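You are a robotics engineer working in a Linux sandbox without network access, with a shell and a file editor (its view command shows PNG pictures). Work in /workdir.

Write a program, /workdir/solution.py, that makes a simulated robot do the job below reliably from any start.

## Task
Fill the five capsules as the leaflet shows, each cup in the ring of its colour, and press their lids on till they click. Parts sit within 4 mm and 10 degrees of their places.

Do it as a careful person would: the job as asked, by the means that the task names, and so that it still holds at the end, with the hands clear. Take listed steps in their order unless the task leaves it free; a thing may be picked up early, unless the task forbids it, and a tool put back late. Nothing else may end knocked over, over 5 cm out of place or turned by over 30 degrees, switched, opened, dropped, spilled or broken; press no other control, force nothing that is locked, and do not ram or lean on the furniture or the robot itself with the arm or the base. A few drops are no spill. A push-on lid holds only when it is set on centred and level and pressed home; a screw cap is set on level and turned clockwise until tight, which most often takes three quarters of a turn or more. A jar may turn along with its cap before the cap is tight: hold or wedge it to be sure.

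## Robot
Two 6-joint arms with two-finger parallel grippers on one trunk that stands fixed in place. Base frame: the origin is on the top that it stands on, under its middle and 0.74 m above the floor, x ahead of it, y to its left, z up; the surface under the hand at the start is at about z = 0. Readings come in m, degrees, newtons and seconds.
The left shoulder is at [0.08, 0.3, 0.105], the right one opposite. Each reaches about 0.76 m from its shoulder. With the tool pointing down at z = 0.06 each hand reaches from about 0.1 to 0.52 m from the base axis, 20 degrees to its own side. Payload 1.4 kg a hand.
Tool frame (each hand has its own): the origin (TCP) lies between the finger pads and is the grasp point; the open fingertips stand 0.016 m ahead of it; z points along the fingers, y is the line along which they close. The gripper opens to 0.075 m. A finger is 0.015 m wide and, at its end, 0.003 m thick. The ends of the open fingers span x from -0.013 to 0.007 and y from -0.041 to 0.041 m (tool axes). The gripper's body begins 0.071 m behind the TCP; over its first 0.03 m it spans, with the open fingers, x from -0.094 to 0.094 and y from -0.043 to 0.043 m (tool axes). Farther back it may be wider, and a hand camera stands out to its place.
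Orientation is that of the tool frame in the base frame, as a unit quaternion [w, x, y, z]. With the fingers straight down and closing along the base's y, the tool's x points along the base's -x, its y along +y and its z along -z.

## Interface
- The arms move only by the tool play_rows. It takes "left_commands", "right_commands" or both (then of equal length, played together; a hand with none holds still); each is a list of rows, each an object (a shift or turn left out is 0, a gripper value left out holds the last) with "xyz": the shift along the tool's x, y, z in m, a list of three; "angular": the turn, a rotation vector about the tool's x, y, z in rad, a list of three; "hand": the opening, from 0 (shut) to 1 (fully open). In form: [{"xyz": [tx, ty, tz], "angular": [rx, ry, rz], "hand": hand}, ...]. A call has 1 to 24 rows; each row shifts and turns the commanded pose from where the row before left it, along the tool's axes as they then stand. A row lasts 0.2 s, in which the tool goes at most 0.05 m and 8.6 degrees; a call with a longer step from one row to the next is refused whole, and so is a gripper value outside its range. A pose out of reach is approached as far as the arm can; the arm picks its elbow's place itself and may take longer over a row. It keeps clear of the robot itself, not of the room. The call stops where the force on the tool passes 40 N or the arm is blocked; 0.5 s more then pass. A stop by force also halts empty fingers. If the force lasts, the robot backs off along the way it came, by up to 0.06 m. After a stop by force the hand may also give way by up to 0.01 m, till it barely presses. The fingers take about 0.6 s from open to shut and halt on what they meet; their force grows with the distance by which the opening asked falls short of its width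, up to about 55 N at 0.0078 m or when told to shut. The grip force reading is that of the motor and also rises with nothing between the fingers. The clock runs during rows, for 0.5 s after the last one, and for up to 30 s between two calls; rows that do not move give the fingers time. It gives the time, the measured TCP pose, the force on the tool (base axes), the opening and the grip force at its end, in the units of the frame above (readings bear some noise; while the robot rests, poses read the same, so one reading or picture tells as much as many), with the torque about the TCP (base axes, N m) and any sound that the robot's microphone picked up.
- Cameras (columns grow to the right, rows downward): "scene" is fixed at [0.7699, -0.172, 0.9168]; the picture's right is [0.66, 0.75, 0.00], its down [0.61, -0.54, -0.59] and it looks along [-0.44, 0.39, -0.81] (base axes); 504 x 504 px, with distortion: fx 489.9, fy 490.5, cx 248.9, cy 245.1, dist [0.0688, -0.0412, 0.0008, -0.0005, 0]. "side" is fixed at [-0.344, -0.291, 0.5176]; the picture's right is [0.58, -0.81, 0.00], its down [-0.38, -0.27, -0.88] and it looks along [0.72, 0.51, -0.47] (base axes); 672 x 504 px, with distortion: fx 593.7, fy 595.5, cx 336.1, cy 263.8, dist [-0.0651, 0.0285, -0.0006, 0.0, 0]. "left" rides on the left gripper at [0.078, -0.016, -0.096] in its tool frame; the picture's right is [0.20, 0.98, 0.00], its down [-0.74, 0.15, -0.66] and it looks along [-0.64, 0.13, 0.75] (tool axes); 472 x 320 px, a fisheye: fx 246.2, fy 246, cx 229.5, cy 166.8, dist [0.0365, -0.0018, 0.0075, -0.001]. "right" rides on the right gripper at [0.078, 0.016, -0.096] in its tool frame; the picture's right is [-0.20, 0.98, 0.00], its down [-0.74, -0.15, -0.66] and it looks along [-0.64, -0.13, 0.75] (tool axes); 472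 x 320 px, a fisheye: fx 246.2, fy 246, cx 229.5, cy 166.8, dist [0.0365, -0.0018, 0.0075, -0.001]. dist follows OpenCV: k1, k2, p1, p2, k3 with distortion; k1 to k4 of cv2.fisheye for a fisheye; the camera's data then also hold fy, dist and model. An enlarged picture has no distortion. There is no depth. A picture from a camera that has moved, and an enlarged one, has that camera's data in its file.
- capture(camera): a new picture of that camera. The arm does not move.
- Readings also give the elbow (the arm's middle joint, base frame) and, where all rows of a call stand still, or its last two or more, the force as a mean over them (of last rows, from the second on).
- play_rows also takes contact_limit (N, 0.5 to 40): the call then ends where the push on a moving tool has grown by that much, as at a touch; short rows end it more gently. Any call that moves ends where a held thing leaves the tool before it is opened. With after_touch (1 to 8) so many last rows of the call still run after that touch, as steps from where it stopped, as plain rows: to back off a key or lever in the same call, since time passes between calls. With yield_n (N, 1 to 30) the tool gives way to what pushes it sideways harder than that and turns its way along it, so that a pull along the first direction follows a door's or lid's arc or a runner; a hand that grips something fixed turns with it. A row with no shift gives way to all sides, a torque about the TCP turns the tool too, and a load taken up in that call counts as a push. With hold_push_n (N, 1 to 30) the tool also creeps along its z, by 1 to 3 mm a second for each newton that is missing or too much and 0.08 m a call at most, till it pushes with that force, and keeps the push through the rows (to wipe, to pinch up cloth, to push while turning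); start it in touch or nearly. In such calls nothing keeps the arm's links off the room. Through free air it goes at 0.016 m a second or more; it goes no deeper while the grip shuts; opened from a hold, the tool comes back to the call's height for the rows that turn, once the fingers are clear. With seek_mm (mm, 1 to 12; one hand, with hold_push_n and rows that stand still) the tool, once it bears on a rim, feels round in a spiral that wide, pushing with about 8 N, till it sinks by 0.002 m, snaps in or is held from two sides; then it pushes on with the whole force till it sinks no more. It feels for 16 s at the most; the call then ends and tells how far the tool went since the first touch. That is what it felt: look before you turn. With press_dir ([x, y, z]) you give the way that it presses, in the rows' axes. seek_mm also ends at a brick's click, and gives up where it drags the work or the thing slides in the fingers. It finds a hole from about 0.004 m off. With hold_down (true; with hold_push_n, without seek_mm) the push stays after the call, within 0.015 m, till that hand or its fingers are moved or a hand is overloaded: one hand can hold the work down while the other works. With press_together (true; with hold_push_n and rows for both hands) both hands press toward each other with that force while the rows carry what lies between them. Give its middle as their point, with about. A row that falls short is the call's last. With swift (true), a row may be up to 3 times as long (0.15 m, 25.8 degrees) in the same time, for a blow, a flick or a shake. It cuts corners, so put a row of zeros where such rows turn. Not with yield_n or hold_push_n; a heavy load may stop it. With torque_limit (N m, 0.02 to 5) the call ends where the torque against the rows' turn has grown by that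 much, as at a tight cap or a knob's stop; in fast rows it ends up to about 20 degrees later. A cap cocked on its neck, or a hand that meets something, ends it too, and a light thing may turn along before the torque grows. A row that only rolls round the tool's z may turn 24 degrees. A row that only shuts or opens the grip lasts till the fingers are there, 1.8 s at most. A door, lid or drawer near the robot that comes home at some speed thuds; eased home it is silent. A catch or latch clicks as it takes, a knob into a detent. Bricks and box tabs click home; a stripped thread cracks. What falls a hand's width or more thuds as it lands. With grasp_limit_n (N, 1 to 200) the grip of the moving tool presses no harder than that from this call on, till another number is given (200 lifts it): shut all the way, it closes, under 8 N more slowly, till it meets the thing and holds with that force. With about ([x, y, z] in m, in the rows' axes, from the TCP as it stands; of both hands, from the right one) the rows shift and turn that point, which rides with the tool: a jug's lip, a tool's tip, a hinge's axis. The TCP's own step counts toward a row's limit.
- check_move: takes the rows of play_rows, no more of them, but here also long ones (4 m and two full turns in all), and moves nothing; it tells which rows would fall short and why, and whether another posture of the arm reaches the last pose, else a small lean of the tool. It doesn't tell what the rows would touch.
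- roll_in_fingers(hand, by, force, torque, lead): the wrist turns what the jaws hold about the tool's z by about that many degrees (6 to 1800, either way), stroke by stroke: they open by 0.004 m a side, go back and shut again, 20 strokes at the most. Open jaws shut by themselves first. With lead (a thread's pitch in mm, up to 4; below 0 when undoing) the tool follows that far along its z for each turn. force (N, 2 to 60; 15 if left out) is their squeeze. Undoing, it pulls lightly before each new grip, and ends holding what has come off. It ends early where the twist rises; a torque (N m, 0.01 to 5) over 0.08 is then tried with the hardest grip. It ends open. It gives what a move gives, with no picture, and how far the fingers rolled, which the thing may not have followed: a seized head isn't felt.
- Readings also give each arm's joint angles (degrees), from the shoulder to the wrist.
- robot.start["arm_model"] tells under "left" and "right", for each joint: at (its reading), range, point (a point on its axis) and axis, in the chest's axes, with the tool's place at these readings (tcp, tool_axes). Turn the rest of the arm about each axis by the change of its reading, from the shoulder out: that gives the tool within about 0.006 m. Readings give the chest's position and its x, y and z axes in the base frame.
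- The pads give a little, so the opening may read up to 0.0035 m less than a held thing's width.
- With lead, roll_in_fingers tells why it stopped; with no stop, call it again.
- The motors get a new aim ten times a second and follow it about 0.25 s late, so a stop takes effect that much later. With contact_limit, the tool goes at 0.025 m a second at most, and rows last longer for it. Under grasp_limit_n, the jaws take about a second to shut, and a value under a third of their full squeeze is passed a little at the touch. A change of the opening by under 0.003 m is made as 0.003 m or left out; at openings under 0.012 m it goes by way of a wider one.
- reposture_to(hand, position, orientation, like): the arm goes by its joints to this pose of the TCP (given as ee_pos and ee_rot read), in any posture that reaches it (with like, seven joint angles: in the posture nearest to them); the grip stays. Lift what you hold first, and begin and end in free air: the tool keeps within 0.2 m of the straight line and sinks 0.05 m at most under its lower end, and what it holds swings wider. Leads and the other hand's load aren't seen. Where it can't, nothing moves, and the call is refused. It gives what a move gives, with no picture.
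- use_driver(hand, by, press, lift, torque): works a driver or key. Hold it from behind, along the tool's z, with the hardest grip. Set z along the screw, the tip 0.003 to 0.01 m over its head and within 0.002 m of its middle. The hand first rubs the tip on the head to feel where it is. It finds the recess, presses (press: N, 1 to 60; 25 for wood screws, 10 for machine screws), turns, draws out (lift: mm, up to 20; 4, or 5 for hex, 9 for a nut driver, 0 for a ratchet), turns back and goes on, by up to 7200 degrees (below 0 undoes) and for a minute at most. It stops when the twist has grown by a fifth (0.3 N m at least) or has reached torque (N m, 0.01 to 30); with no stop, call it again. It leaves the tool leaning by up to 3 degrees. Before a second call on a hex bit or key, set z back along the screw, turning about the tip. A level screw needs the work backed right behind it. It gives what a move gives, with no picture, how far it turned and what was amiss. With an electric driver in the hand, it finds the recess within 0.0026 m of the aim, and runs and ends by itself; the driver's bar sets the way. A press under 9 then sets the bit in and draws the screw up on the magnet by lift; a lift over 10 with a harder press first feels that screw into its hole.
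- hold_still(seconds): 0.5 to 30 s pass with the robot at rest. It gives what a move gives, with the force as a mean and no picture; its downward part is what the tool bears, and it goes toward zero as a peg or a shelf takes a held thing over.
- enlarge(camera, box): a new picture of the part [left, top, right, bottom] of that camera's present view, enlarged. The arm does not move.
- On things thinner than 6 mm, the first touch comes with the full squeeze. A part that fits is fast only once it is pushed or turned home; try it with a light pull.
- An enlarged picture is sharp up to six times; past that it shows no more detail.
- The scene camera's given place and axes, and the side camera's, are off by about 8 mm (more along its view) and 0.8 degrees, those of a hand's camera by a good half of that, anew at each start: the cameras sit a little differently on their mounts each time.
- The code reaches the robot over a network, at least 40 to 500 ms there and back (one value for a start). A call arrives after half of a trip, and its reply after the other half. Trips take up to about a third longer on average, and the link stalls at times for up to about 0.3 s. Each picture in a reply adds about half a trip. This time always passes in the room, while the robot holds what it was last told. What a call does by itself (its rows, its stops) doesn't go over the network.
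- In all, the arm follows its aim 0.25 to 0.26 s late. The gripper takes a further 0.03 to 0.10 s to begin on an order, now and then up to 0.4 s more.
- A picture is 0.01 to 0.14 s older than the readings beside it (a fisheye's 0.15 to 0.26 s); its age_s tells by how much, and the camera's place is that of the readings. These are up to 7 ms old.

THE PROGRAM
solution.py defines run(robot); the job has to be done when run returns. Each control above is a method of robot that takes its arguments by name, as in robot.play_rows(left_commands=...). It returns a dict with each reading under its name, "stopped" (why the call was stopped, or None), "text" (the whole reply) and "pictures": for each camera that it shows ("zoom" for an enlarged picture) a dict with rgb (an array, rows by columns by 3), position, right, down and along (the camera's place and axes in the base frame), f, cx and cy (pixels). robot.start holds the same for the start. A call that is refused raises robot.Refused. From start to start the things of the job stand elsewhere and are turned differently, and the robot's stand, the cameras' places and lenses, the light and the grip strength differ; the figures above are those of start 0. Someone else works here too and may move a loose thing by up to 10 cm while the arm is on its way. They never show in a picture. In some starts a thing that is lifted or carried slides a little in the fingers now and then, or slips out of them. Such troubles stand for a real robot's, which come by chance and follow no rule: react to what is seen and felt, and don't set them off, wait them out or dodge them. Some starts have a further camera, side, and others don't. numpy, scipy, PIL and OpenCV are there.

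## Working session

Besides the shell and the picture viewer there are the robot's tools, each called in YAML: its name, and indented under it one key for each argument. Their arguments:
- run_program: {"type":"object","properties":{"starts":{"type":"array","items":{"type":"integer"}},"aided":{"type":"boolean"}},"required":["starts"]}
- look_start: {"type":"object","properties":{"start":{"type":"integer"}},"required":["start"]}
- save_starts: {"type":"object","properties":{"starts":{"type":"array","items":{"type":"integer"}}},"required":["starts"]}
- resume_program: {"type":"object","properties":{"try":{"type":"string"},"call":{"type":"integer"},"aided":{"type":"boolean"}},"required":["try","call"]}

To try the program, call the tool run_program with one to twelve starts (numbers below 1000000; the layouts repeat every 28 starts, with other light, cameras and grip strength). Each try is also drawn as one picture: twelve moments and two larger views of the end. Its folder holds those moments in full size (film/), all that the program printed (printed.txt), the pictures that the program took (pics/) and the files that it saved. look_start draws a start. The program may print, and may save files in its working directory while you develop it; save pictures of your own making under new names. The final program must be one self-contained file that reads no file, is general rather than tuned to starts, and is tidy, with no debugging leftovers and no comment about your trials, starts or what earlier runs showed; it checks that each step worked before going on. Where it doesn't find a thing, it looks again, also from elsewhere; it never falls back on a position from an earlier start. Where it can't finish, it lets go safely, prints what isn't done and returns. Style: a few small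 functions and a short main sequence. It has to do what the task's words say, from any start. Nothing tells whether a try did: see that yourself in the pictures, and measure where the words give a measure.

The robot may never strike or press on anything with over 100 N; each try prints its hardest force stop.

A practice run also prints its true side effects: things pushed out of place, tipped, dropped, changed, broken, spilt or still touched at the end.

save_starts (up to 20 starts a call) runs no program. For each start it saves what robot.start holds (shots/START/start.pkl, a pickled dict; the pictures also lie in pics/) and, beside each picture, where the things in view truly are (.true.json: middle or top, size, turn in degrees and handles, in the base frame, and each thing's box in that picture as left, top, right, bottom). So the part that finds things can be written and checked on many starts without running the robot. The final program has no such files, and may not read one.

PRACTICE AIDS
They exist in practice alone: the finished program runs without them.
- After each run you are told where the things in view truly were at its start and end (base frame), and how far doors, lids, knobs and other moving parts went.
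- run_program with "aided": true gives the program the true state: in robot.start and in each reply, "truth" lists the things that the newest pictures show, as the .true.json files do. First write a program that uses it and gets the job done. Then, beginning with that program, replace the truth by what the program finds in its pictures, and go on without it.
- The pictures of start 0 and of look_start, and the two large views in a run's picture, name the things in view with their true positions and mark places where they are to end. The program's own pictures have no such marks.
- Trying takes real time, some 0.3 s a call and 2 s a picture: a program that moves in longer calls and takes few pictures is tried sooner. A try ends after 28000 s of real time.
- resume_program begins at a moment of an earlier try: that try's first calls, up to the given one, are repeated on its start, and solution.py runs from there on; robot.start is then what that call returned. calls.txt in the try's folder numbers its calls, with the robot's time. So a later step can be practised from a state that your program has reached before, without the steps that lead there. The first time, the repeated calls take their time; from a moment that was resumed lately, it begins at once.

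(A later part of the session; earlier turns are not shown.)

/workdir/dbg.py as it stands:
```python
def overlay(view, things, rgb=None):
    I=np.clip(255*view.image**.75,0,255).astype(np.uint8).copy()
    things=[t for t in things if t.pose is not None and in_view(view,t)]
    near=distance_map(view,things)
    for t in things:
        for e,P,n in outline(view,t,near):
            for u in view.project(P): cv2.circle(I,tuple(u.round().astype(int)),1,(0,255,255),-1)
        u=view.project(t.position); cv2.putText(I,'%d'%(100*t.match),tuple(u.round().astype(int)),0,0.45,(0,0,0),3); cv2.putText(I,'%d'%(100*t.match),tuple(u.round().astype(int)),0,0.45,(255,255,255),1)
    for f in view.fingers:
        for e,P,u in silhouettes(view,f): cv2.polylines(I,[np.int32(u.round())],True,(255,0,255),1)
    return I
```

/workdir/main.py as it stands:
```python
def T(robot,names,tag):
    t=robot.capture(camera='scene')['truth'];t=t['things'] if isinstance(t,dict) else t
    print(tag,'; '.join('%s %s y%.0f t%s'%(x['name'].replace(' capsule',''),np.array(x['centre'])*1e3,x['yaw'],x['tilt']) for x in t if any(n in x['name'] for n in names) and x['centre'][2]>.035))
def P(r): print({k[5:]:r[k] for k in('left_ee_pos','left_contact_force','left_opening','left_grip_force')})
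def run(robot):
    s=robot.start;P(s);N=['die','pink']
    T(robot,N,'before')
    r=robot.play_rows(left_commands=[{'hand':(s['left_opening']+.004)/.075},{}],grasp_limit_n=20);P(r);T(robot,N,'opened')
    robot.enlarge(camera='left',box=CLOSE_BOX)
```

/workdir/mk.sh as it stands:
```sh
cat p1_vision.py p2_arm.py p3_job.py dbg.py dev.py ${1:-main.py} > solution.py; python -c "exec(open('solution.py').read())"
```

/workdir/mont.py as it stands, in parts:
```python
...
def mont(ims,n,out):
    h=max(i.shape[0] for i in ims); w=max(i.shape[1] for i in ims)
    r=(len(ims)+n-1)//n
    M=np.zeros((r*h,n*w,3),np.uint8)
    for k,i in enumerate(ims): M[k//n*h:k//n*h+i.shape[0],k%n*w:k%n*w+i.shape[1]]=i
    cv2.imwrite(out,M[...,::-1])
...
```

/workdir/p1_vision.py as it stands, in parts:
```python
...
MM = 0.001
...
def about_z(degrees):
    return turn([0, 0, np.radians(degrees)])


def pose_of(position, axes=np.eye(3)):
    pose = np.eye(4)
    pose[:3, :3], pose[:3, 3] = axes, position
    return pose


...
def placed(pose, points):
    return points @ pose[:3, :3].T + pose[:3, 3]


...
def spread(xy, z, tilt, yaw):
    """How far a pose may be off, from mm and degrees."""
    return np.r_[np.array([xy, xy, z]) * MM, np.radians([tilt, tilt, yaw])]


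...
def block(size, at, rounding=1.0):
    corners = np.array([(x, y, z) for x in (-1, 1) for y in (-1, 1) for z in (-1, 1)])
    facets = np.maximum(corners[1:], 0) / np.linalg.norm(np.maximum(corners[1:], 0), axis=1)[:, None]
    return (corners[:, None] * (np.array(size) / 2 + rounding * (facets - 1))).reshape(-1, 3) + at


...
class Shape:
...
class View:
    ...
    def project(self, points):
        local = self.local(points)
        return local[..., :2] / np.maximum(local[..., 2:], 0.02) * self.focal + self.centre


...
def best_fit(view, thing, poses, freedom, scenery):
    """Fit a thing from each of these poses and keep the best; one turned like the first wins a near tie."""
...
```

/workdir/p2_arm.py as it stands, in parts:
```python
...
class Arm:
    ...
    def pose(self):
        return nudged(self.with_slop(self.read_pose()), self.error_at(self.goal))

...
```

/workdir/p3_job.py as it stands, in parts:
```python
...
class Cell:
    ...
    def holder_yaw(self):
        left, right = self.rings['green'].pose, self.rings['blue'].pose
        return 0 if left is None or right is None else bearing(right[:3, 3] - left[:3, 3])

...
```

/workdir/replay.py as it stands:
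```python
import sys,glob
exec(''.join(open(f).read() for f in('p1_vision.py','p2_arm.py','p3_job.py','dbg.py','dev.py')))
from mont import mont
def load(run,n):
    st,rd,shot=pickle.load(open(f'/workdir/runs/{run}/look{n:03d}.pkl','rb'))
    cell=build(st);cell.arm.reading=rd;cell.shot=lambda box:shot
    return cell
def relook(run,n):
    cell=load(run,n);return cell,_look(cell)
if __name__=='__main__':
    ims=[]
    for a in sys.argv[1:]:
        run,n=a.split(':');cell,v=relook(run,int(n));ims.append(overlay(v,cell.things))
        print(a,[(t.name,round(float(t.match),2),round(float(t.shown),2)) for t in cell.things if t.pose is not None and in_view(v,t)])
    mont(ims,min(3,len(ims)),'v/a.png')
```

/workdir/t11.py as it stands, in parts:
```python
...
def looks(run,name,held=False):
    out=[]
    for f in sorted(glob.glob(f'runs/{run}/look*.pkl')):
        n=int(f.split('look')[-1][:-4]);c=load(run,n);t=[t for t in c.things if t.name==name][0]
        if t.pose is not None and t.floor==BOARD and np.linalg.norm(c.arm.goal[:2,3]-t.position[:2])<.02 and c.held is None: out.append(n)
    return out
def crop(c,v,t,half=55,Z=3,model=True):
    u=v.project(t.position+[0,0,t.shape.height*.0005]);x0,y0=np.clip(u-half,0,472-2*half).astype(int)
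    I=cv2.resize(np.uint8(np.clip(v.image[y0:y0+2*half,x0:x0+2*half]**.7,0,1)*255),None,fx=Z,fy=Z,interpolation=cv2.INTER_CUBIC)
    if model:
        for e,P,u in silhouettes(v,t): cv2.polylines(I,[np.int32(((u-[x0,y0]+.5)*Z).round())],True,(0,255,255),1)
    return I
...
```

resume_program:
  try: "025_start8"
  call: 512
  aided: true

```text
start 8: the program ran to its end; ended at 857 s after 4 calls; force stops 0; side effects: none; picture: runs/027_start8/film.png
truly, at the start (base frame, m): capsule holder middle [0.368, 0.141, 0.024], turned -135.0 degrees; green capsule cup middle [0.54, 0.367, 0.021], turned -135.0 degrees; toy duck middle [0.549, 0.269, 0.017], turned -135.0 degrees; pink capsule cup middle [0.637, 0.357, 0.021], turned -135.0 degrees; toy die middle [0.284, 0.004, 0.015], turned -135.0 degrees; blue capsule cup middle [0.583, 0.411, 0.021], turned -135.0 degrees; toy car middle [0.506, 0.226, 0.014], turned -135.0 degrees; red capsule cup middle [0.452, 0.279, 0.021], turned -135.0 degrees; star eraser middle [0.241, -0.041, 0.014], turned -135.0 degrees; yellow capsule cup middle [0.496, 0.323, 0.021], turned -135.0 degrees; bouncy ball middle [0.593, 0.313, 0.017], turned -135.0 degrees; clear capsule lid middle [0.152, -0.128, 0.019], turned -135.0 degrees; clear capsule lid middle [0.23, 0.057, 0.019], turned -135.0 degrees; clear capsule lid middle [0.186, 0.013, 0.019], turned -135.0 degrees; clear capsule lid middle [0.142, -0.03, 0.019], turned -135.0 degrees; clear capsule lid middle [0.098, -0.074, 0.019], turned -135.0 degrees
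truly, at the end (base frame, m): capsule holder middle [0.368, 0.141, 0.024], turned -135.0 degrees; green capsule cup middle [0.437, 0.167, 0.043], turned -162.0 degrees; toy duck middle [0.439, 0.164, 0.042], turned 19.0 degrees; pink capsule cup middle [0.39, 0.12, 0.043], turned 172.0 degrees; toy die middle [0.395, 0.124, 0.04], turned -126.0 degrees; blue capsule cup middle [0.342, 0.072, 0.043], turned 169.0 degrees; toy car middle [0.341, 0.07, 0.039], turned -134.0 degrees; red capsule cup middle [0.37, 0.188, 0.043], turned -152.0 degrees; star eraser middle [0.372, 0.186, 0.039], turned -133.0 degrees; yellow capsule cup middle [0.321, 0.139, 0.043], turned -170.0 degrees; bouncy ball middle [0.324, 0.141, 0.042], turned -160.0 degrees; clear capsule lid middle [0.152, -0.128, 0.019], turned -135.0 degrees; clear capsule lid middle [0.23, 0.057, 0.019], turned -135.0 degrees; clear capsule lid middle [0.186, 0.013, 0.019], turned -135.0 degrees; clear capsule lid middle [0.142, -0.03, 0.019], turned -135.0 degrees; clear capsule lid middle [0.098, -0.074, 0.019], turned -135.0 degrees
{'ee_pos': [0.3863, 0.1143, 0.0733], 'contact_force': [-0.7, 0.1, -0.8], 'opening': 0.0174, 'grip_force': 15.3}
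before pink cup [390. 120.  43.] y171 t0; toy die [389. 119.  51.] y-135 t1
{'ee_pos': [0.3859, 0.1138, 0.0734], 'contact_force': [0.9, -0.2, -0.4], 'opening': 0.0215, 'grip_force': 0.0}
opened pink cup [390. 120.  43.] y172 t0; toy die [395. 124.  40.] y-126 t0
```

```bash
cd /workdir && python - <<'E'
s=open('main.py').read()
i=s.index("    r=robot.play_rows")
s=s[:i]+'''    for f in(6,3,1):
        r=robot.play_rows(left_commands=[{'hand':0.},{},{}],grasp_limit_n=f);P(r);T(robot,N,'eased %d'%f)
    r=robot.play_rows(left_commands=[{'hand':(r['left_opening']+.0035)/.075},{}],grasp_limit_n=1);P(r);T(robot,N,'opened')
'''
open('main.py','w').write(s)
E
sh mk.sh
```

```text
(no output)
```

resume_program:
  try: "025_start8"
  call: 512
  aided: true

```text
start 8: the program ran to its end; ended at 863 s after 9 calls; force stops 0; side effects: none; picture: runs/028_start8/film.png
truly, at the start (base frame, m): capsule holder middle [0.368, 0.141, 0.024], turned -135.0 degrees; green capsule cup middle [0.54, 0.367, 0.021], turned -135.0 degrees; toy duck middle [0.549, 0.269, 0.017], turned -135.0 degrees; pink capsule cup middle [0.637, 0.357, 0.021], turned -135.0 degrees; toy die middle [0.284, 0.004, 0.015], turned -135.0 degrees; blue capsule cup middle [0.583, 0.411, 0.021], turned -135.0 degrees; toy car middle [0.506, 0.226, 0.014], turned -135.0 degrees; red capsule cup middle [0.452, 0.279, 0.021], turned -135.0 degrees; star eraser middle [0.241, -0.041, 0.014], turned -135.0 degrees; yellow capsule cup middle [0.496, 0.323, 0.021], turned -135.0 degrees; bouncy ball middle [0.593, 0.313, 0.017], turned -135.0 degrees; clear capsule lid middle [0.152, -0.128, 0.019], turned -135.0 degrees; clear capsule lid middle [0.23, 0.057, 0.019], turned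 -135.0 degrees; clear capsule lid middle [0.186, 0.013, 0.019], turned -135.0 degrees; clear capsule lid middle [0.142, -0.03, 0.019], turned -135.0 degrees; clear capsule lid middle [0.098, -0.074, 0.019], turned -135.0 degrees
truly, at the end (base frame, m): capsule holder middle [0.368, 0.141, 0.024], turned -135.0 degrees; green capsule cup middle [0.437, 0.167, 0.043], turned -162.0 degrees; toy duck middle [0.439, 0.164, 0.042], turned 19.0 degrees; pink capsule cup middle [0.39, 0.12, 0.043], turned 171.0 degrees; toy die middle [0.389, 0.12, 0.04], turned -135.0 degrees; blue capsule cup middle [0.342, 0.072, 0.043], turned 169.0 degrees; toy car middle [0.341, 0.07, 0.039], turned -134.0 degrees; red capsule cup middle [0.37, 0.188, 0.043], turned -152.0 degrees; star eraser middle [0.372, 0.186, 0.039], turned -133.0 degrees; yellow capsule cup middle [0.321, 0.139, 0.043], turned -170.0 degrees; bouncy ball middle [0.324, 0.141, 0.042], turned -160.0 degrees; clear capsule lid middle [0.152, -0.128, 0.019], turned -135.0 degrees; clear capsule lid middle [0.23, 0.057, 0.019], turned -135.0 degrees; clear capsule lid middle [0.186, 0.013, 0.019], turned -135.0 degrees; clear capsule lid middle [0.142, -0.03, 0.019], turned -135.0 degrees; clear capsule lid middle [0.098, -0.074, 0.019], turned -135.0 degrees
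{'ee_pos': [0.3864, 0.1143, 0.0733], 'contact_force': [-0.3, 0.0, -0.8], 'opening': 0.0174, 'grip_force': 15.0}
before pink cup [390. 120.  43.] y171 t0; toy die [389. 119.  51.] y-135 t1
{'ee_pos': [0.3861, 0.1136, 0.0734], 'contact_force': [-0.9, 0.7, -0.2], 'opening': 0.0177, 'grip_force': 6.9}
eased 6 pink cup [390. 120.  43.] y171 t0; toy die [389. 119.  51.] y-135 t1
{'ee_pos': [0.3863, 0.1138, 0.0735], 'contact_force': [-0.2, 0.5, -0.2], 'opening': 0.0177, 'grip_force': 7.3}
eased 3 pink cup [390. 120.  43.] y171 t0; toy die [389. 119.  51.] y-135 t1
{'ee_pos': [0.3864, 0.114, 0.0735], 'contact_force': [-0.6, 0.8, 0.3], 'opening': 0.0177, 'grip_force': 5.9}
eased 1 pink cup [390. 120.  43.] y171 t0; toy die [389. 119.  51.] y-135 t1
{'ee_pos': [0.3865, 0.1141, 0.0735], 'contact_force': [-0.2, 0.1, 0.0], 'opening': 0.0209, 'grip_force': 0.1}
opened pink cup [390. 120.  43.] y171 t0; toy die [389. 120.  40.] y-135 t0
```

```bash
cd /workdir && cat > t13.py <<'E'
from t11 import *
A=[];b=[];ims=[]
for run in('025_start12','025_start8','025_start5'):
    for n in looks(run,'duck')[:3]:
        c,v=relook(run,n);t=c.toys['green']
        best_fit(v,t,[pose_of(t.position+[x,y,0],about_z(c.holder_yaw())) for x,y in((0,0),(.003,0),(-.003,0),(0,.003),(0,-.003))],spread(5,.1,.1,.1),[])
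        if t.pose is None: continue
        h,s,val=cv2.split(cv2.cvtColor(v.image,cv2.COLOR_RGB2HSV))
        u=v.project(placed(t.pose,np.array([12,0,17])*MM));yy,xx=np.mgrid[:472,:472]
        m=(np.hypot(xx-u[0],yy-u[1])<12)&(h<34)&(s>.62)
        print(run,n,round(t.match,2),m.sum(),np.median(h[m]),np.median(s[m]),'wood',np.median(h[v.masks['wood']>0]),np.median(s[v.masks['wood']>0]))
        t.shape=Shape(t.shape.parts[:2]+[('rim',block((4,4.6,1.6),(11.6,0,16.6),.3))],11,23);ims.append(crop(c,v,t,40,4))
        if m.sum()>20:
            p=np.array([xx[m].mean(),yy[m].mean()]);d=t.pose[:3,:3].T@v.pose[:3,:3]@np.r_[(p-v.centre)/v.focal,1];d/=np.linalg.norm(d)
            o=t.pose[:3,:3].T@(v.pose[:3,3]-t.position);M=np.eye(3)-np.outer(d,d);A.append(M);b.append(M@o)
A=np.vstack(A);b=np.concatenate(b);x=np.linalg.lstsq(A,b)[0];print(x*1e3,(A@x-b).reshape(-1,3)*1e3)
mont(ims,5,'v/a.png')
E
python t13.py
```

```text
025_start12 311 0.77 76 26.619545 0.79560935 wood 31.19909 0.4557534
025_start12 314 0.78 83 27.781504 0.90457374 wood 31.181751 0.46060795
025_start12 319 0.63 94 27.729206 0.9369061 wood 31.14936 0.45474678
025_start8 364 0.75 63 24.397429 0.79291815 wood 31.200455 0.45916957
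025_start8 366 0.87 62 23.581799 0.67662525 wood 31.168716 0.44947028
025_start8 368 0.81 30 21.18652 0.7167125 wood 31.206316 0.45507428
025_start5 347 0.75 60 25.752277 0.7649801 wood 31.617413 0.4536497
025_start5 349 0.61 85 25.588402 0.8248207 wood 31.749004 0.45698163
025_start5 351 0.62 79 25.364676 0.7941136 wood 31.70861 0.44770086
[12.   0.1 16.1] [[-0.3 -0.   0.2]
 [ 0.1  0.  -0.1]
 [-0.1  0.1  0.1]
 [-0.7  0.1 -0.1]
 [-0.6 -0.  -0.3]
 [-0.4  0.3  0.2]
 [-0.2 -0.  -0.1]
 [ 1.1 -0.3 -0. ]
 [ 1.3 -0.2  0.1]]
```

View /workdir/v/a.png

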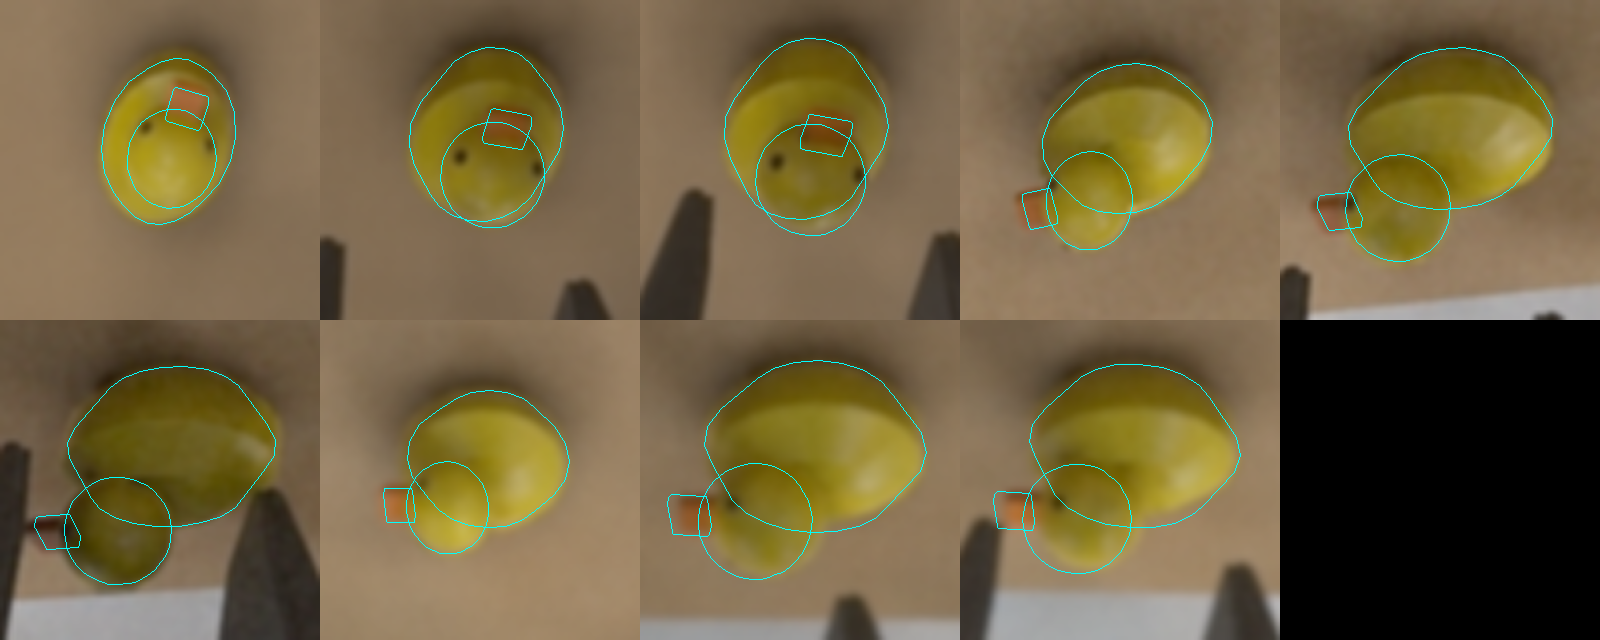

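```bash
cd /workdir && wc -l p1_vision.py p2_arm.py p3_job.py dbg.py dev.py main.py && cat p1_vision.py
```

```text
  428 p1_vision.py
  212 p2_arm.py
  375 p3_job.py
   11 dbg.py
   95 dev.py
   10 main.py
 1131 total
"""Fill the five capsules as the leaflet shows: cups into rings, toys into cups, lids pressed on.

The left arm does the job. Its readings are some degrees off, so every move is guided by its hand
camera: outline models of the parts are fitted to each picture, which tells both where the parts
are and where the fingers truly are. Shapes are given in mm, all else in m and degrees.
"""
import itertools
from dataclasses import dataclass

import cv2
import numpy as np
from scipy.spatial.transform import Rotation

LEAFLET = {'pink': 'die', 'blue': 'car', 'green': 'duck', 'yellow': 'ball', 'red': 'star'}
MM = 0.001
BOARD, PLATE = 0.006, 0.0288          # heights of the board's top and of the holder's plate
CUP_FLOOR, LID_SEAT = 0.0024, 0.0243   # above a cup's foot
FULL_OPENING = 0.075


class Trouble(Exception):
    """A step didn't work out."""


# ---------------------------------------------------------------- geometry

def turn(vector):
    return cv2.Rodrigues(np.asarray(vector, float))[0]


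def turn_of(matrix):
    return Rotation.from_matrix(matrix[:3, :3]).as_rotvec()


def about_z(degrees):
    return turn([0, 0, np.radians(degrees)])


def pose_of(position, axes=np.eye(3)):
    pose = np.eye(4)
    pose[:3, :3], pose[:3, 3] = axes, position
    return pose


def nudged(pose, step, pivot=None):
    """The pose shifted by step[:3] and turned by step[3:] about the pivot, in the outer axes."""
    pivot = pose[:3, 3] if pivot is None else pivot
    rotation = turn(step[3:])
    return pose_of(pivot + step[:3] + rotation @ (pose[:3, 3] - pivot), rotation @ pose[:3, :3])


def difference(to, origin):
    """The step that nudges one pose into another."""
    return np.r_[to[:3, 3] - origin[:3, 3], turn_of(to[:3, :3] @ origin[:3, :3].T)]


def raised(pose, height):
    return nudged(pose, np.array([0, 0, height, 0, 0, 0]))


def placed(pose, points):
    return points @ pose[:3, :3].T + pose[:3, 3]


def yaw_of(pose):
    return np.degrees(np.arctan2(pose[1, 0], pose[0, 0]))


def tilt_of(pose):
    return np.degrees(np.arccos(np.clip(pose[2, 2], -1, 1)))


def bearing(vector):
    return np.degrees(np.arctan2(vector[1], vector[0]))


def wrapped(degrees, period=360):
    return (degrees + period / 2) % period - period / 2


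def spread(xy, z, tilt, yaw):
    """How far a pose may be off, from mm and degrees."""
    return np.r_[np.array([xy, xy, z]) * MM, np.radians([tilt, tilt, yaw])]


# ---------------------------------------------------------------- shapes of the parts

def lathe(profile, at=(0, 0, 0), squash=1, count=40):
    angle = np.linspace(0, 2 * np.pi, count, endpoint=False)
    return np.vstack([np.c_[r * np.cos(angle), squash * r * np.sin(angle), np.full(count, z)]
                      for r, z in profile]) + at


def sphere(radius, at):
    return lathe([(radius * np.sin(a), radius * np.cos(a)) for a in np.linspace(0, np.pi, 14)], at, count=28)


def block(size, at, rounding=1.0):
    corners = np.array([(x, y, z) for x in (-1, 1) for y in (-1, 1) for z in (-1, 1)])
    facets = np.maximum(corners[1:], 0) / np.linalg.norm(np.maximum(corners[1:], 0), axis=1)[:, None]
    return (corners[:, None] * (np.array(size) / 2 + rounding * (facets - 1))).reshape(-1, 3) + at


def star_point(degrees):
    corners = [(x, y, z) for x, y in ((0, 0), (3.9, 5.4), (0, 13.1), (-3.9, 5.4)) for z in (0, 14.3)]
    return np.array(corners) @ about_z(degrees).T


@dataclass
class Shape:
    parts: list                 # (kind of edge, corners of a convex piece)
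    radius: float
    height: float
    symmetry: float = 0         # the turn after which it looks the same; 0 if round
    width: float = 0            # between the fingers
    grip: tuple = (0, 0, 0)     # where the middle between the fingertips goes
    headings: tuple = tuple(range(0, 360, 15))
    drop: float = 0             # height from which it is let go, as the fingers don't fit deeper into a cup
    lowest: float = -1          # the outline below this height is too faint to use


SHAPES = {
    'ring': Shape([('rim', lathe([(28.36, 0), (28.36, 12.2)])), ('hole', lathe([(24.52, 0)])),
                   ('hole', lathe([(24.52, 11)]))], 28.4, 12.2),
    'cup': Shape([('rim', lathe([(14, 0), (19, 2), (22.5, 6), (23.92, 13), (23.92, 24.3)])),
                  ('rim', lathe([(21.5, 24.3), (21.5, 27.7), (20.5, 29)])), ('mouth', lathe([(18.83, 29)]))],
                 24, 29, width=48, grip=(0, 0, 17), lowest=10.5),
    'lid': Shape([('shell', lathe([(24.1, 0.5), (24.04, 12.2), (23.4, 15), (22.1, 17.4), (20.2, 19.6), (17.6, 21.4),
                                   (14.5, 23), (10.9, 24.3), (7.2, 25.2), (3.5, 25.8), (0, 26.05)]))],
                 24, 26, width=48, grip=(0, 0, 5)),
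    'ball': Shape([('rim', sphere(11.88, (0, 0, 11.7)))], 12, 23.6, width=24, grip=(0, 0, 8.5), drop=17.5),
    'die': Shape([('rim', block((18.2, 18.2, 18.3), (0, 0, 9.15), 2.1))],
                 11, 18.3, 90, 18, (0, 0, 12), (0, 90, 180, 270), 9),
    'car': Shape([('rim', block((24.4, 12, 6.5), (0, 0, 7.15))), ('rim', block((13.4, 11.3, 8.3), (-2.1, 0, 12.15)))],
                 12, 16.3, 360, 15, (0, 0, 10), (0, 180), 10),
    'duck': Shape([('rim', lathe([(8.2, 0), (11.8, 6.5), (8.6, 12.3)], (-0.4, 0, 0), 0.77, 20)),
                   ('rim', sphere(5.84, (4.7, 0, 17.1)))], 11, 23, 360, 12, (3.5, 0, 14), (0, 180), 8),
    'star': Shape([('rim', star_point(72 * k)) for k in range(5)],
                  12, 14.3, 72, 25, (0, 0, 8.5), tuple(range(0, 360, 36)), 17.5),
}
TOY_COLOURS = {'ball': 'orange', 'die': 'white', 'car': 'red', 'duck': 'yellow', 'star': 'purple'}
HUES = {'red': (-4.5, 13, .45), 'orange': (14, 28, .72), 'yellow': (38, 57, .5), 'green': (62, 150, .25),
        'blue': (218, 256, .3), 'purple': (258, 305, .42), 'pink': (-42, -4.5, .25), 'wood': (18, 38, .22)}


def finger_shape(opening):
    """Both fingers in the tool frame; a level is (distance from the tip, back edge, thickness)."""
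    levels = [(0, -5.4, 2.5), (24, -25, 6.8), (55, -50, 26), (70, -60, 34)]
    corners = [[(x, opening / MM / 2 + 0.24 + y, 16 - up) for x in (7, back) for y in (0, thick)]
               for up, back, thick in levels]
    return Shape([('rim', np.array(a + b) * (1, side, 1)) for side in (-1, 1) for a, b in zip(corners, corners[1:])],
                 0, 0)


@dataclass(eq=False)
class Thing:
    name: str
    colour: str
    shape: Shape
    floor: float = BOARD
    pose: np.ndarray = None     # of the middle of its foot; None while its place isn't known
    match: float = 0            # share of its outline that the last picture confirmed
    cover: float = 0            # share of its outline along which its colour was seen
    shown: float = 0            # share of its outline that wasn't hidden in it

    @property
    def place(self):
        if self.pose is None:
            raise Trouble(f"the {self.name} isn't where it was")
        return self.pose

    @property
    def position(self):
        return self.place[:3, 3]


# ---------------------------------------------------------------- pictures

def sample(image, pixels):
    pixels = pixels.astype(np.float32)
    return cv2.remap(image, pixels[..., 0], pixels[..., 1], cv2.INTER_LINEAR, borderMode=cv2.BORDER_CONSTANT)


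class View:
    """An enlarged picture of the hand camera, with a mask for each colour and the camera's pose."""

    def __init__(self, shot, white):
        self.image = cv2.GaussianBlur(shot['rgb'].astype(np.float32), (0, 0), 0.8) / np.float32(255 * white)
        hue, saturation, value = cv2.split(cv2.cvtColor(self.image, cv2.COLOR_RGB2HSV))
        masks = {name: ((hue - low) % 360 < high - low) & (saturation > least) & (value > .04)
                 for name, (low, high, least) in HUES.items()}
        masks['white'] = (saturation < .27) & (value > .13)
        masks['milky'] = masks['white'] & (value > .3) & (self.image[..., 2] > 1.05 * self.image[..., 0])
        masks['dark'] = (saturation < .45) & (value < .27)
        self.masks = {name: mask.astype(np.float32) for name, mask in masks.items()}
        self.size, self.focal, self.centre = len(value), shot['f'], np.array([shot['cx'], shot['cy']])
        axes = np.array([shot['right'], shot['down'], shot['along']]).T
        self.pose = pose_of(shot['position'], turn(turn_of(axes)))
        self.fingers = []

    def local(self, points):
        return (points - self.pose[:3, 3]) @ self.pose[:3, :3]

    def project(self, points):
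        local = self.local(points)
        return local[..., :2] / np.maximum(local[..., 2:], 0.02) * self.focal + self.centre


def white_of(rgb):
    """The colour of grey in a picture of the grey fingers."""
    pixels = cv2.blur(rgb.astype(np.float32), (5, 5)).reshape(-1, 3) + 1
    shade = pixels.mean(1)
    tint = pixels / shade[:, None]
    fingers = np.median(tint[shade < np.percentile(shade, 12)], axis=0)
    return np.median(tint[np.abs(tint - fingers).max(1) < 0.06], axis=0)


def within(polygon, pixels, margin):
    side = np.roll(polygon, -1, 0) - polygon
    normal = side[:, ::-1] * (1, -1) / (np.linalg.norm(side, axis=1)[:, None] + 1e-9)
    return (pixels @ normal.T - (polygon * normal).sum(1)).max(1) < margin


def silhouettes(view, thing):
    """For each piece of a thing: its kind of edge and its corners round the outline, in space and in pixels."""
    pieces = []
    for edge, corners in thing.shape.parts:
        points = placed(thing.pose, corners * MM)
        pixels = view.project(points)
        order = cv2.convexHull(pixels.astype(np.float32), returnPoints=False)[:, 0]
        pieces.append((edge, points[order], pixels[order]))
    return pieces


def distance_map(view, things):
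    """For each pixel, how far off the nearest thing is; one sees on into a cup's mouth."""
    nearest = np.full((view.size, view.size), 9, np.float32)
    for thing in things + view.fingers:
        layer, distance = np.full_like(nearest, 9), 0 if thing in view.fingers else distance_to(view, thing)
        for edge, _, pixels in silhouettes(view, thing):
            polygon = np.int32(pixels.round())
            cv2.fillConvexPoly(layer, polygon, {'hole': 9, 'mouth': distance + 0.02}.get(edge, distance))
            if edge in ('rim', 'shell'):
                cv2.polylines(layer, [polygon], True, distance, 9 if distance == 0 else 5)
        np.minimum(nearest, layer, out=nearest)
    return nearest


def distance_to(view, thing):
    middle = thing.position + (0, 0, thing.shape.height * MM / 2)
    return float(np.linalg.norm(view.local(middle))) + (0.03 if thing.shape is SHAPES['ring'] else 0)


def in_view(view, thing):
    depth = view.local(thing.position)[2]
    return depth > 0.05 and np.abs(view.project(thing.position) - view.size / 2).max() < view.size / 2 + 12 / depth


def outline(view, thing, nearest):
    """Visible points along a thing's outline, as a list of (kind of edge, points, normals away from its colour)."""
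    pieces, visible, whole = silhouettes(view, thing), [], 0
    for edge, corners, polygon in pieces:
        side = np.roll(polygon, -1, 0) - polygon
        length = np.linalg.norm(side, axis=1) + 1e-9
        run = np.r_[0, np.cumsum(length)]
        along = np.arange(1, run[-1], np.clip(run[-1] / 80, 2.5, 8))
        k = np.searchsorted(run, along) - 1
        points = corners[k] + ((along - run[k]) / length[k])[:, None] * (np.roll(corners, -1, 0) - corners)[k]
        normals = (side[:, ::-1] * (1, -1) / length[:, None])[k] * (-1 if edge in ('hole', 'mouth') else 1)
        pixels = view.project(points)
        keep = (points - thing.position) @ thing.pose[:3, 2] > thing.shape.lowest * MM
        for other_edge, _, other in pieces:
            if other is not polygon and other_edge == edge:
                keep &= within(other, pixels, -0.5) if edge == 'hole' else ~within(other, pixels, 0.5)
        whole += keep.sum()
        column, row = np.clip(pixels, 0, view.size - 1).astype(int).T
        keep &= np.abs(pixels - view.size / 2).max(1) < view.size / 2 - 8
        keep &= nearest[row, column] > distance_to(view, thing) - 0.001
        if keep.any():
            visible.append((edge, points[keep], normals[keep]))
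    thing.shown = sum(len(points) for _, points, _ in visible) / max(whole, 1)
    return visible


def find_edges(view, colour, edge, points, normals, reach):
    """How many pixels along each normal the colour's edge truly lies (nan where there is none),
    and whether the colour is there on the inner and on the outer side."""
    band = int(round(3 * MM * view.focal / view.local(points)[:, 2].mean())) if edge == 'shell' else 0
    steps, count = np.arange(-2 * reach - 12 - band, 2 * reach + 7) / 2, 4 * reach + 1
    line = view.project(points)[:, None] + steps[:, None] * normals[:, None]
    across = (normals[:, ::-1] * (-1.2, 1.2))[:, None]
    shade, mask = sum(sample(view.image, line + k * across) for k in (-1, 0, 1)) / 3, sample(view.masks[colour], line)
    inside, outside = np.maximum(mask[:, 6:6 + count], 0.7 * mask[:, :count]), mask[:, -count:]
    outer, inner = shade[:, 14:-4], shade[:, 10:-8]
    change = (outer - inner) / (0.04 + (outer + inner).mean(2, keepdims=True) / 2)
    if edge == 'mouth':
        strength = 1.7 * np.maximum(-change.mean(2), 0)
        inside, outside = np.maximum(inside, outside), 0 * outside
        score = strength * inside
    else:
        contrast = np.linalg.norm(change, axis=2)
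        strength = contrast[:, band:]
        score = strength + contrast[:, :count] / 2 if band else strength
        score = score * inside * (1 - outside * (0.5 if band else 1))
    rows, best = np.arange(len(points)), np.clip(score.argmax(1), 1, count - 2)
    for _ in range(2 if band else 1):
        here = strength[rows, best]
        best = np.clip(best + (strength[rows, best + 1] > here) - (strength[rows, best - 1] > here), 1, count - 2)
    before, peak, after = (strength[rows, best + k] for k in (-1, 0, 1))
    offset = best / 2 - reach + (before - after) / 4 / np.minimum(before - 2 * peak + after, -1e-6)
    offset[(peak < np.maximum(before, after)) | (peak < 0.09) | (score.max(1) < 0.07)] = np.nan
    return offset, inside[:, 2 * reach] > 0.5, outside[:, 2 * reach] > 0.5


EDGE_WEIGHT = 0.2


def fit(view, spreads, camera_spread, scenery=(), reaches=(10, 10, 6, 6, 4, 3, 3), axes=np.eye(3)):
    """Move the camera and the things (keys of spreads) till their outlines lie on the picture's edges."""
    things = list(spreads)
    prior = 1 / np.concatenate([spreads[thing] for thing in things] + [camera_spread]) ** 2
    total, pivot = np.zeros(len(prior)), placed(view.pose, np.array([0, 0, 0.125]))
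    nearest = distance_map(view, list(scenery))
    for reach in reaches:
        curvature, pull = np.diag(prior), -prior * total
        for k, thing in enumerate(things):
            slots, counts = np.r_[6 * k:6 * k + 6, -6:0], np.array([0, 0, 0, 1e-6])
            for edge, points, normals in outline(view, thing, nearest):
                offset, inside, outside = find_edges(view, thing.colour, edge, points, normals, reach)
                weight = np.nan_to_num(EDGE_WEIGHT / (1 + (4 * offset / reach) ** 2))
                local = view.local(points)
                slope = np.c_[normals, -(normals * local[:, :2]).sum(1) / local[:, 2]] * view.focal / local[:, 2:]
                slope = slope @ view.pose[:3, :3].T
                rows = np.c_[slope @ axes, np.cross(points - thing.position, slope) @ axes,
                             -slope, -np.cross(points - pivot, slope)]
                curvature[np.ix_(slots, slots)] += rows.T @ (rows * weight[:, None])
                pull[slots] += rows.T @ (weight * np.nan_to_num(offset))
                hit = np.abs(offset) < 1.3
                counts += hit.sum(), inside.sum(), np.sum(inside & outside & ~hit), len(points)
            hits, coloured, blended, _ = counts / counts[3]
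            thing.match, thing.cover = hits / max(1 - blended, 0.7), coloured
        step = np.linalg.solve(curvature, pull)
        total += step
        view.pose = nudged(view.pose, step[-6:], pivot)
        for thing, own in zip(things, step.reshape(-1, 2, 3)):
            thing.pose = nudged(thing.pose, (own @ axes.T).ravel())
            if np.abs(own[0]).max() > 2 * MM or np.abs(step[-6:-3]).max() > 2 * MM:
                nearest = None
        nearest = distance_map(view, list(scenery)) if nearest is None else nearest


def align(view, things, reach):
    """Shift the camera sideways, by reach at most, to where the things' colours fit best."""
    span = np.linspace(-reach, reach, 25)
    shifts = np.stack(np.meshgrid(span, span, [0]), -1).reshape(-1, 1, 3)
    score, nearest = -3 * np.linalg.norm(shifts[:, 0], axis=1) / reach, distance_map(view, things)
    for thing in things:
        mask = cv2.blur(view.masks[seeking_colour(thing)], (5, 5))
        for edge, points, normals in outline(view, thing, nearest):
            if edge != 'mouth':
                pixels = view.project(points[::2] + shifts)
                score += (sample(mask, pixels - 5 * normals[::2]) - sample(mask, pixels + 5 * normals[::2])).sum(1)
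    view.pose[:3, 3] -= shifts[score.argmax(), 0]


def seeking_colour(thing):
    return 'milky' if thing.shape is SHAPES['lid'] else thing.colour


def board_in(view):
    """Mask of the wooden board with all that stands on it."""
    wood = cv2.morphologyEx(np.uint8(view.masks['wood']), cv2.MORPH_OPEN, np.ones((3, 3)))
    contours = cv2.findContours(wood, cv2.RETR_EXTERNAL, cv2.CHAIN_APPROX_SIMPLE)[0]
    mask = np.zeros(wood.shape, np.float32)
    if contours:
        cv2.fillConvexPoly(mask, cv2.convexHull(max(contours, key=cv2.contourArea)), 1)
    return mask


def likely_spots(view, thing, mask):
    """Places on a thing's floor where a patch of the mask has about its size, the likeliest first."""
    shape, cell = thing.shape, 2
    span = np.arange(-150, 151) * cell * MM
    ground = np.stack(np.meshgrid(span + view.pose[0, 3], span + view.pose[1, 3], [thing.floor]), -1)[:, :, 0]
    plan = sample(mask, view.project(ground + (0, 0, shape.height * MM / 2)))
    plan *= (view.local(ground)[..., 2] > 0.05) & (np.linalg.norm(view.local(ground), axis=2) < 0.33)
    radius = np.hypot(*np.mgrid[-24:25, -24:25]) * cell
    if shape is SHAPES['ring']:
        on, off = np.abs(radius - 26.5) < 2.5, (radius < 16) | (np.abs(radius - 40) < 3)
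    else:
        on, off = radius < 0.65 * shape.radius, np.abs(radius - shape.radius - shape.height / 2 - 3) < 3
    score = cv2.filter2D(plan, -1, on / on.sum() - off / off.sum())
    score = cv2.GaussianBlur(score, (0, 0), 1.5)
    peaks = (score == cv2.dilate(score, np.ones((11, 11)))) & (score > 0.35)
    return ground[peaks][np.argsort(-score[peaks])][:4]


FIXED = spread(1e-3, 1e-3, 1e-3, 1e-3)


def best_fit(view, thing, poses, freedom, scenery):
    """Fit a thing from each of these poses and keep the best; one turned like the first wins a near tie."""
    best = (0, 0, 0, None)
    for pose in poses:
        thing.pose = pose
        fit(view, {thing: freedom}, FIXED, scenery, (12, 8, 6, 4, 3, 3))
        score = thing.match - 0.04 * np.linalg.norm(difference(pose, poses[0])[3:])
        if thing.shown > 0.6 and score > best[0]:
            best = (score, thing.match, thing.shown, thing.pose)
    _, thing.match, thing.shown, thing.pose = best


def turned_poses(thing, position, yaw):
    turns = sorted(np.arange(-thing.shape.symmetry / 2, thing.shape.symmetry / 2, 18), key=abs)
    return [pose_of(position, about_z(yaw + extra)) for extra in turns or [0]]


def search(view, thing, known, region, yaw):
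    """Look for a thing in a region of the picture where no known thing is; its pose stays None if it isn't there."""
    free = distance_map(view, [other for other in known if other.shape is not SHAPES['ring']]) > 8
    spots = likely_spots(view, thing, view.masks[seeking_colour(thing)] * region * free)
    poses = [pose for spot in spots for pose in turned_poses(thing, spot, yaw)]
    best_fit(view, thing, poses, spread(10, 6, 0.1, 20), known)
    if thing.match < 0.55:
        thing.pose = None
        return
    ray = thing.position - view.pose[:3, 3]
    thing.pose[:3, 3] += ray * (thing.floor - thing.position[2]) / ray[2]
```

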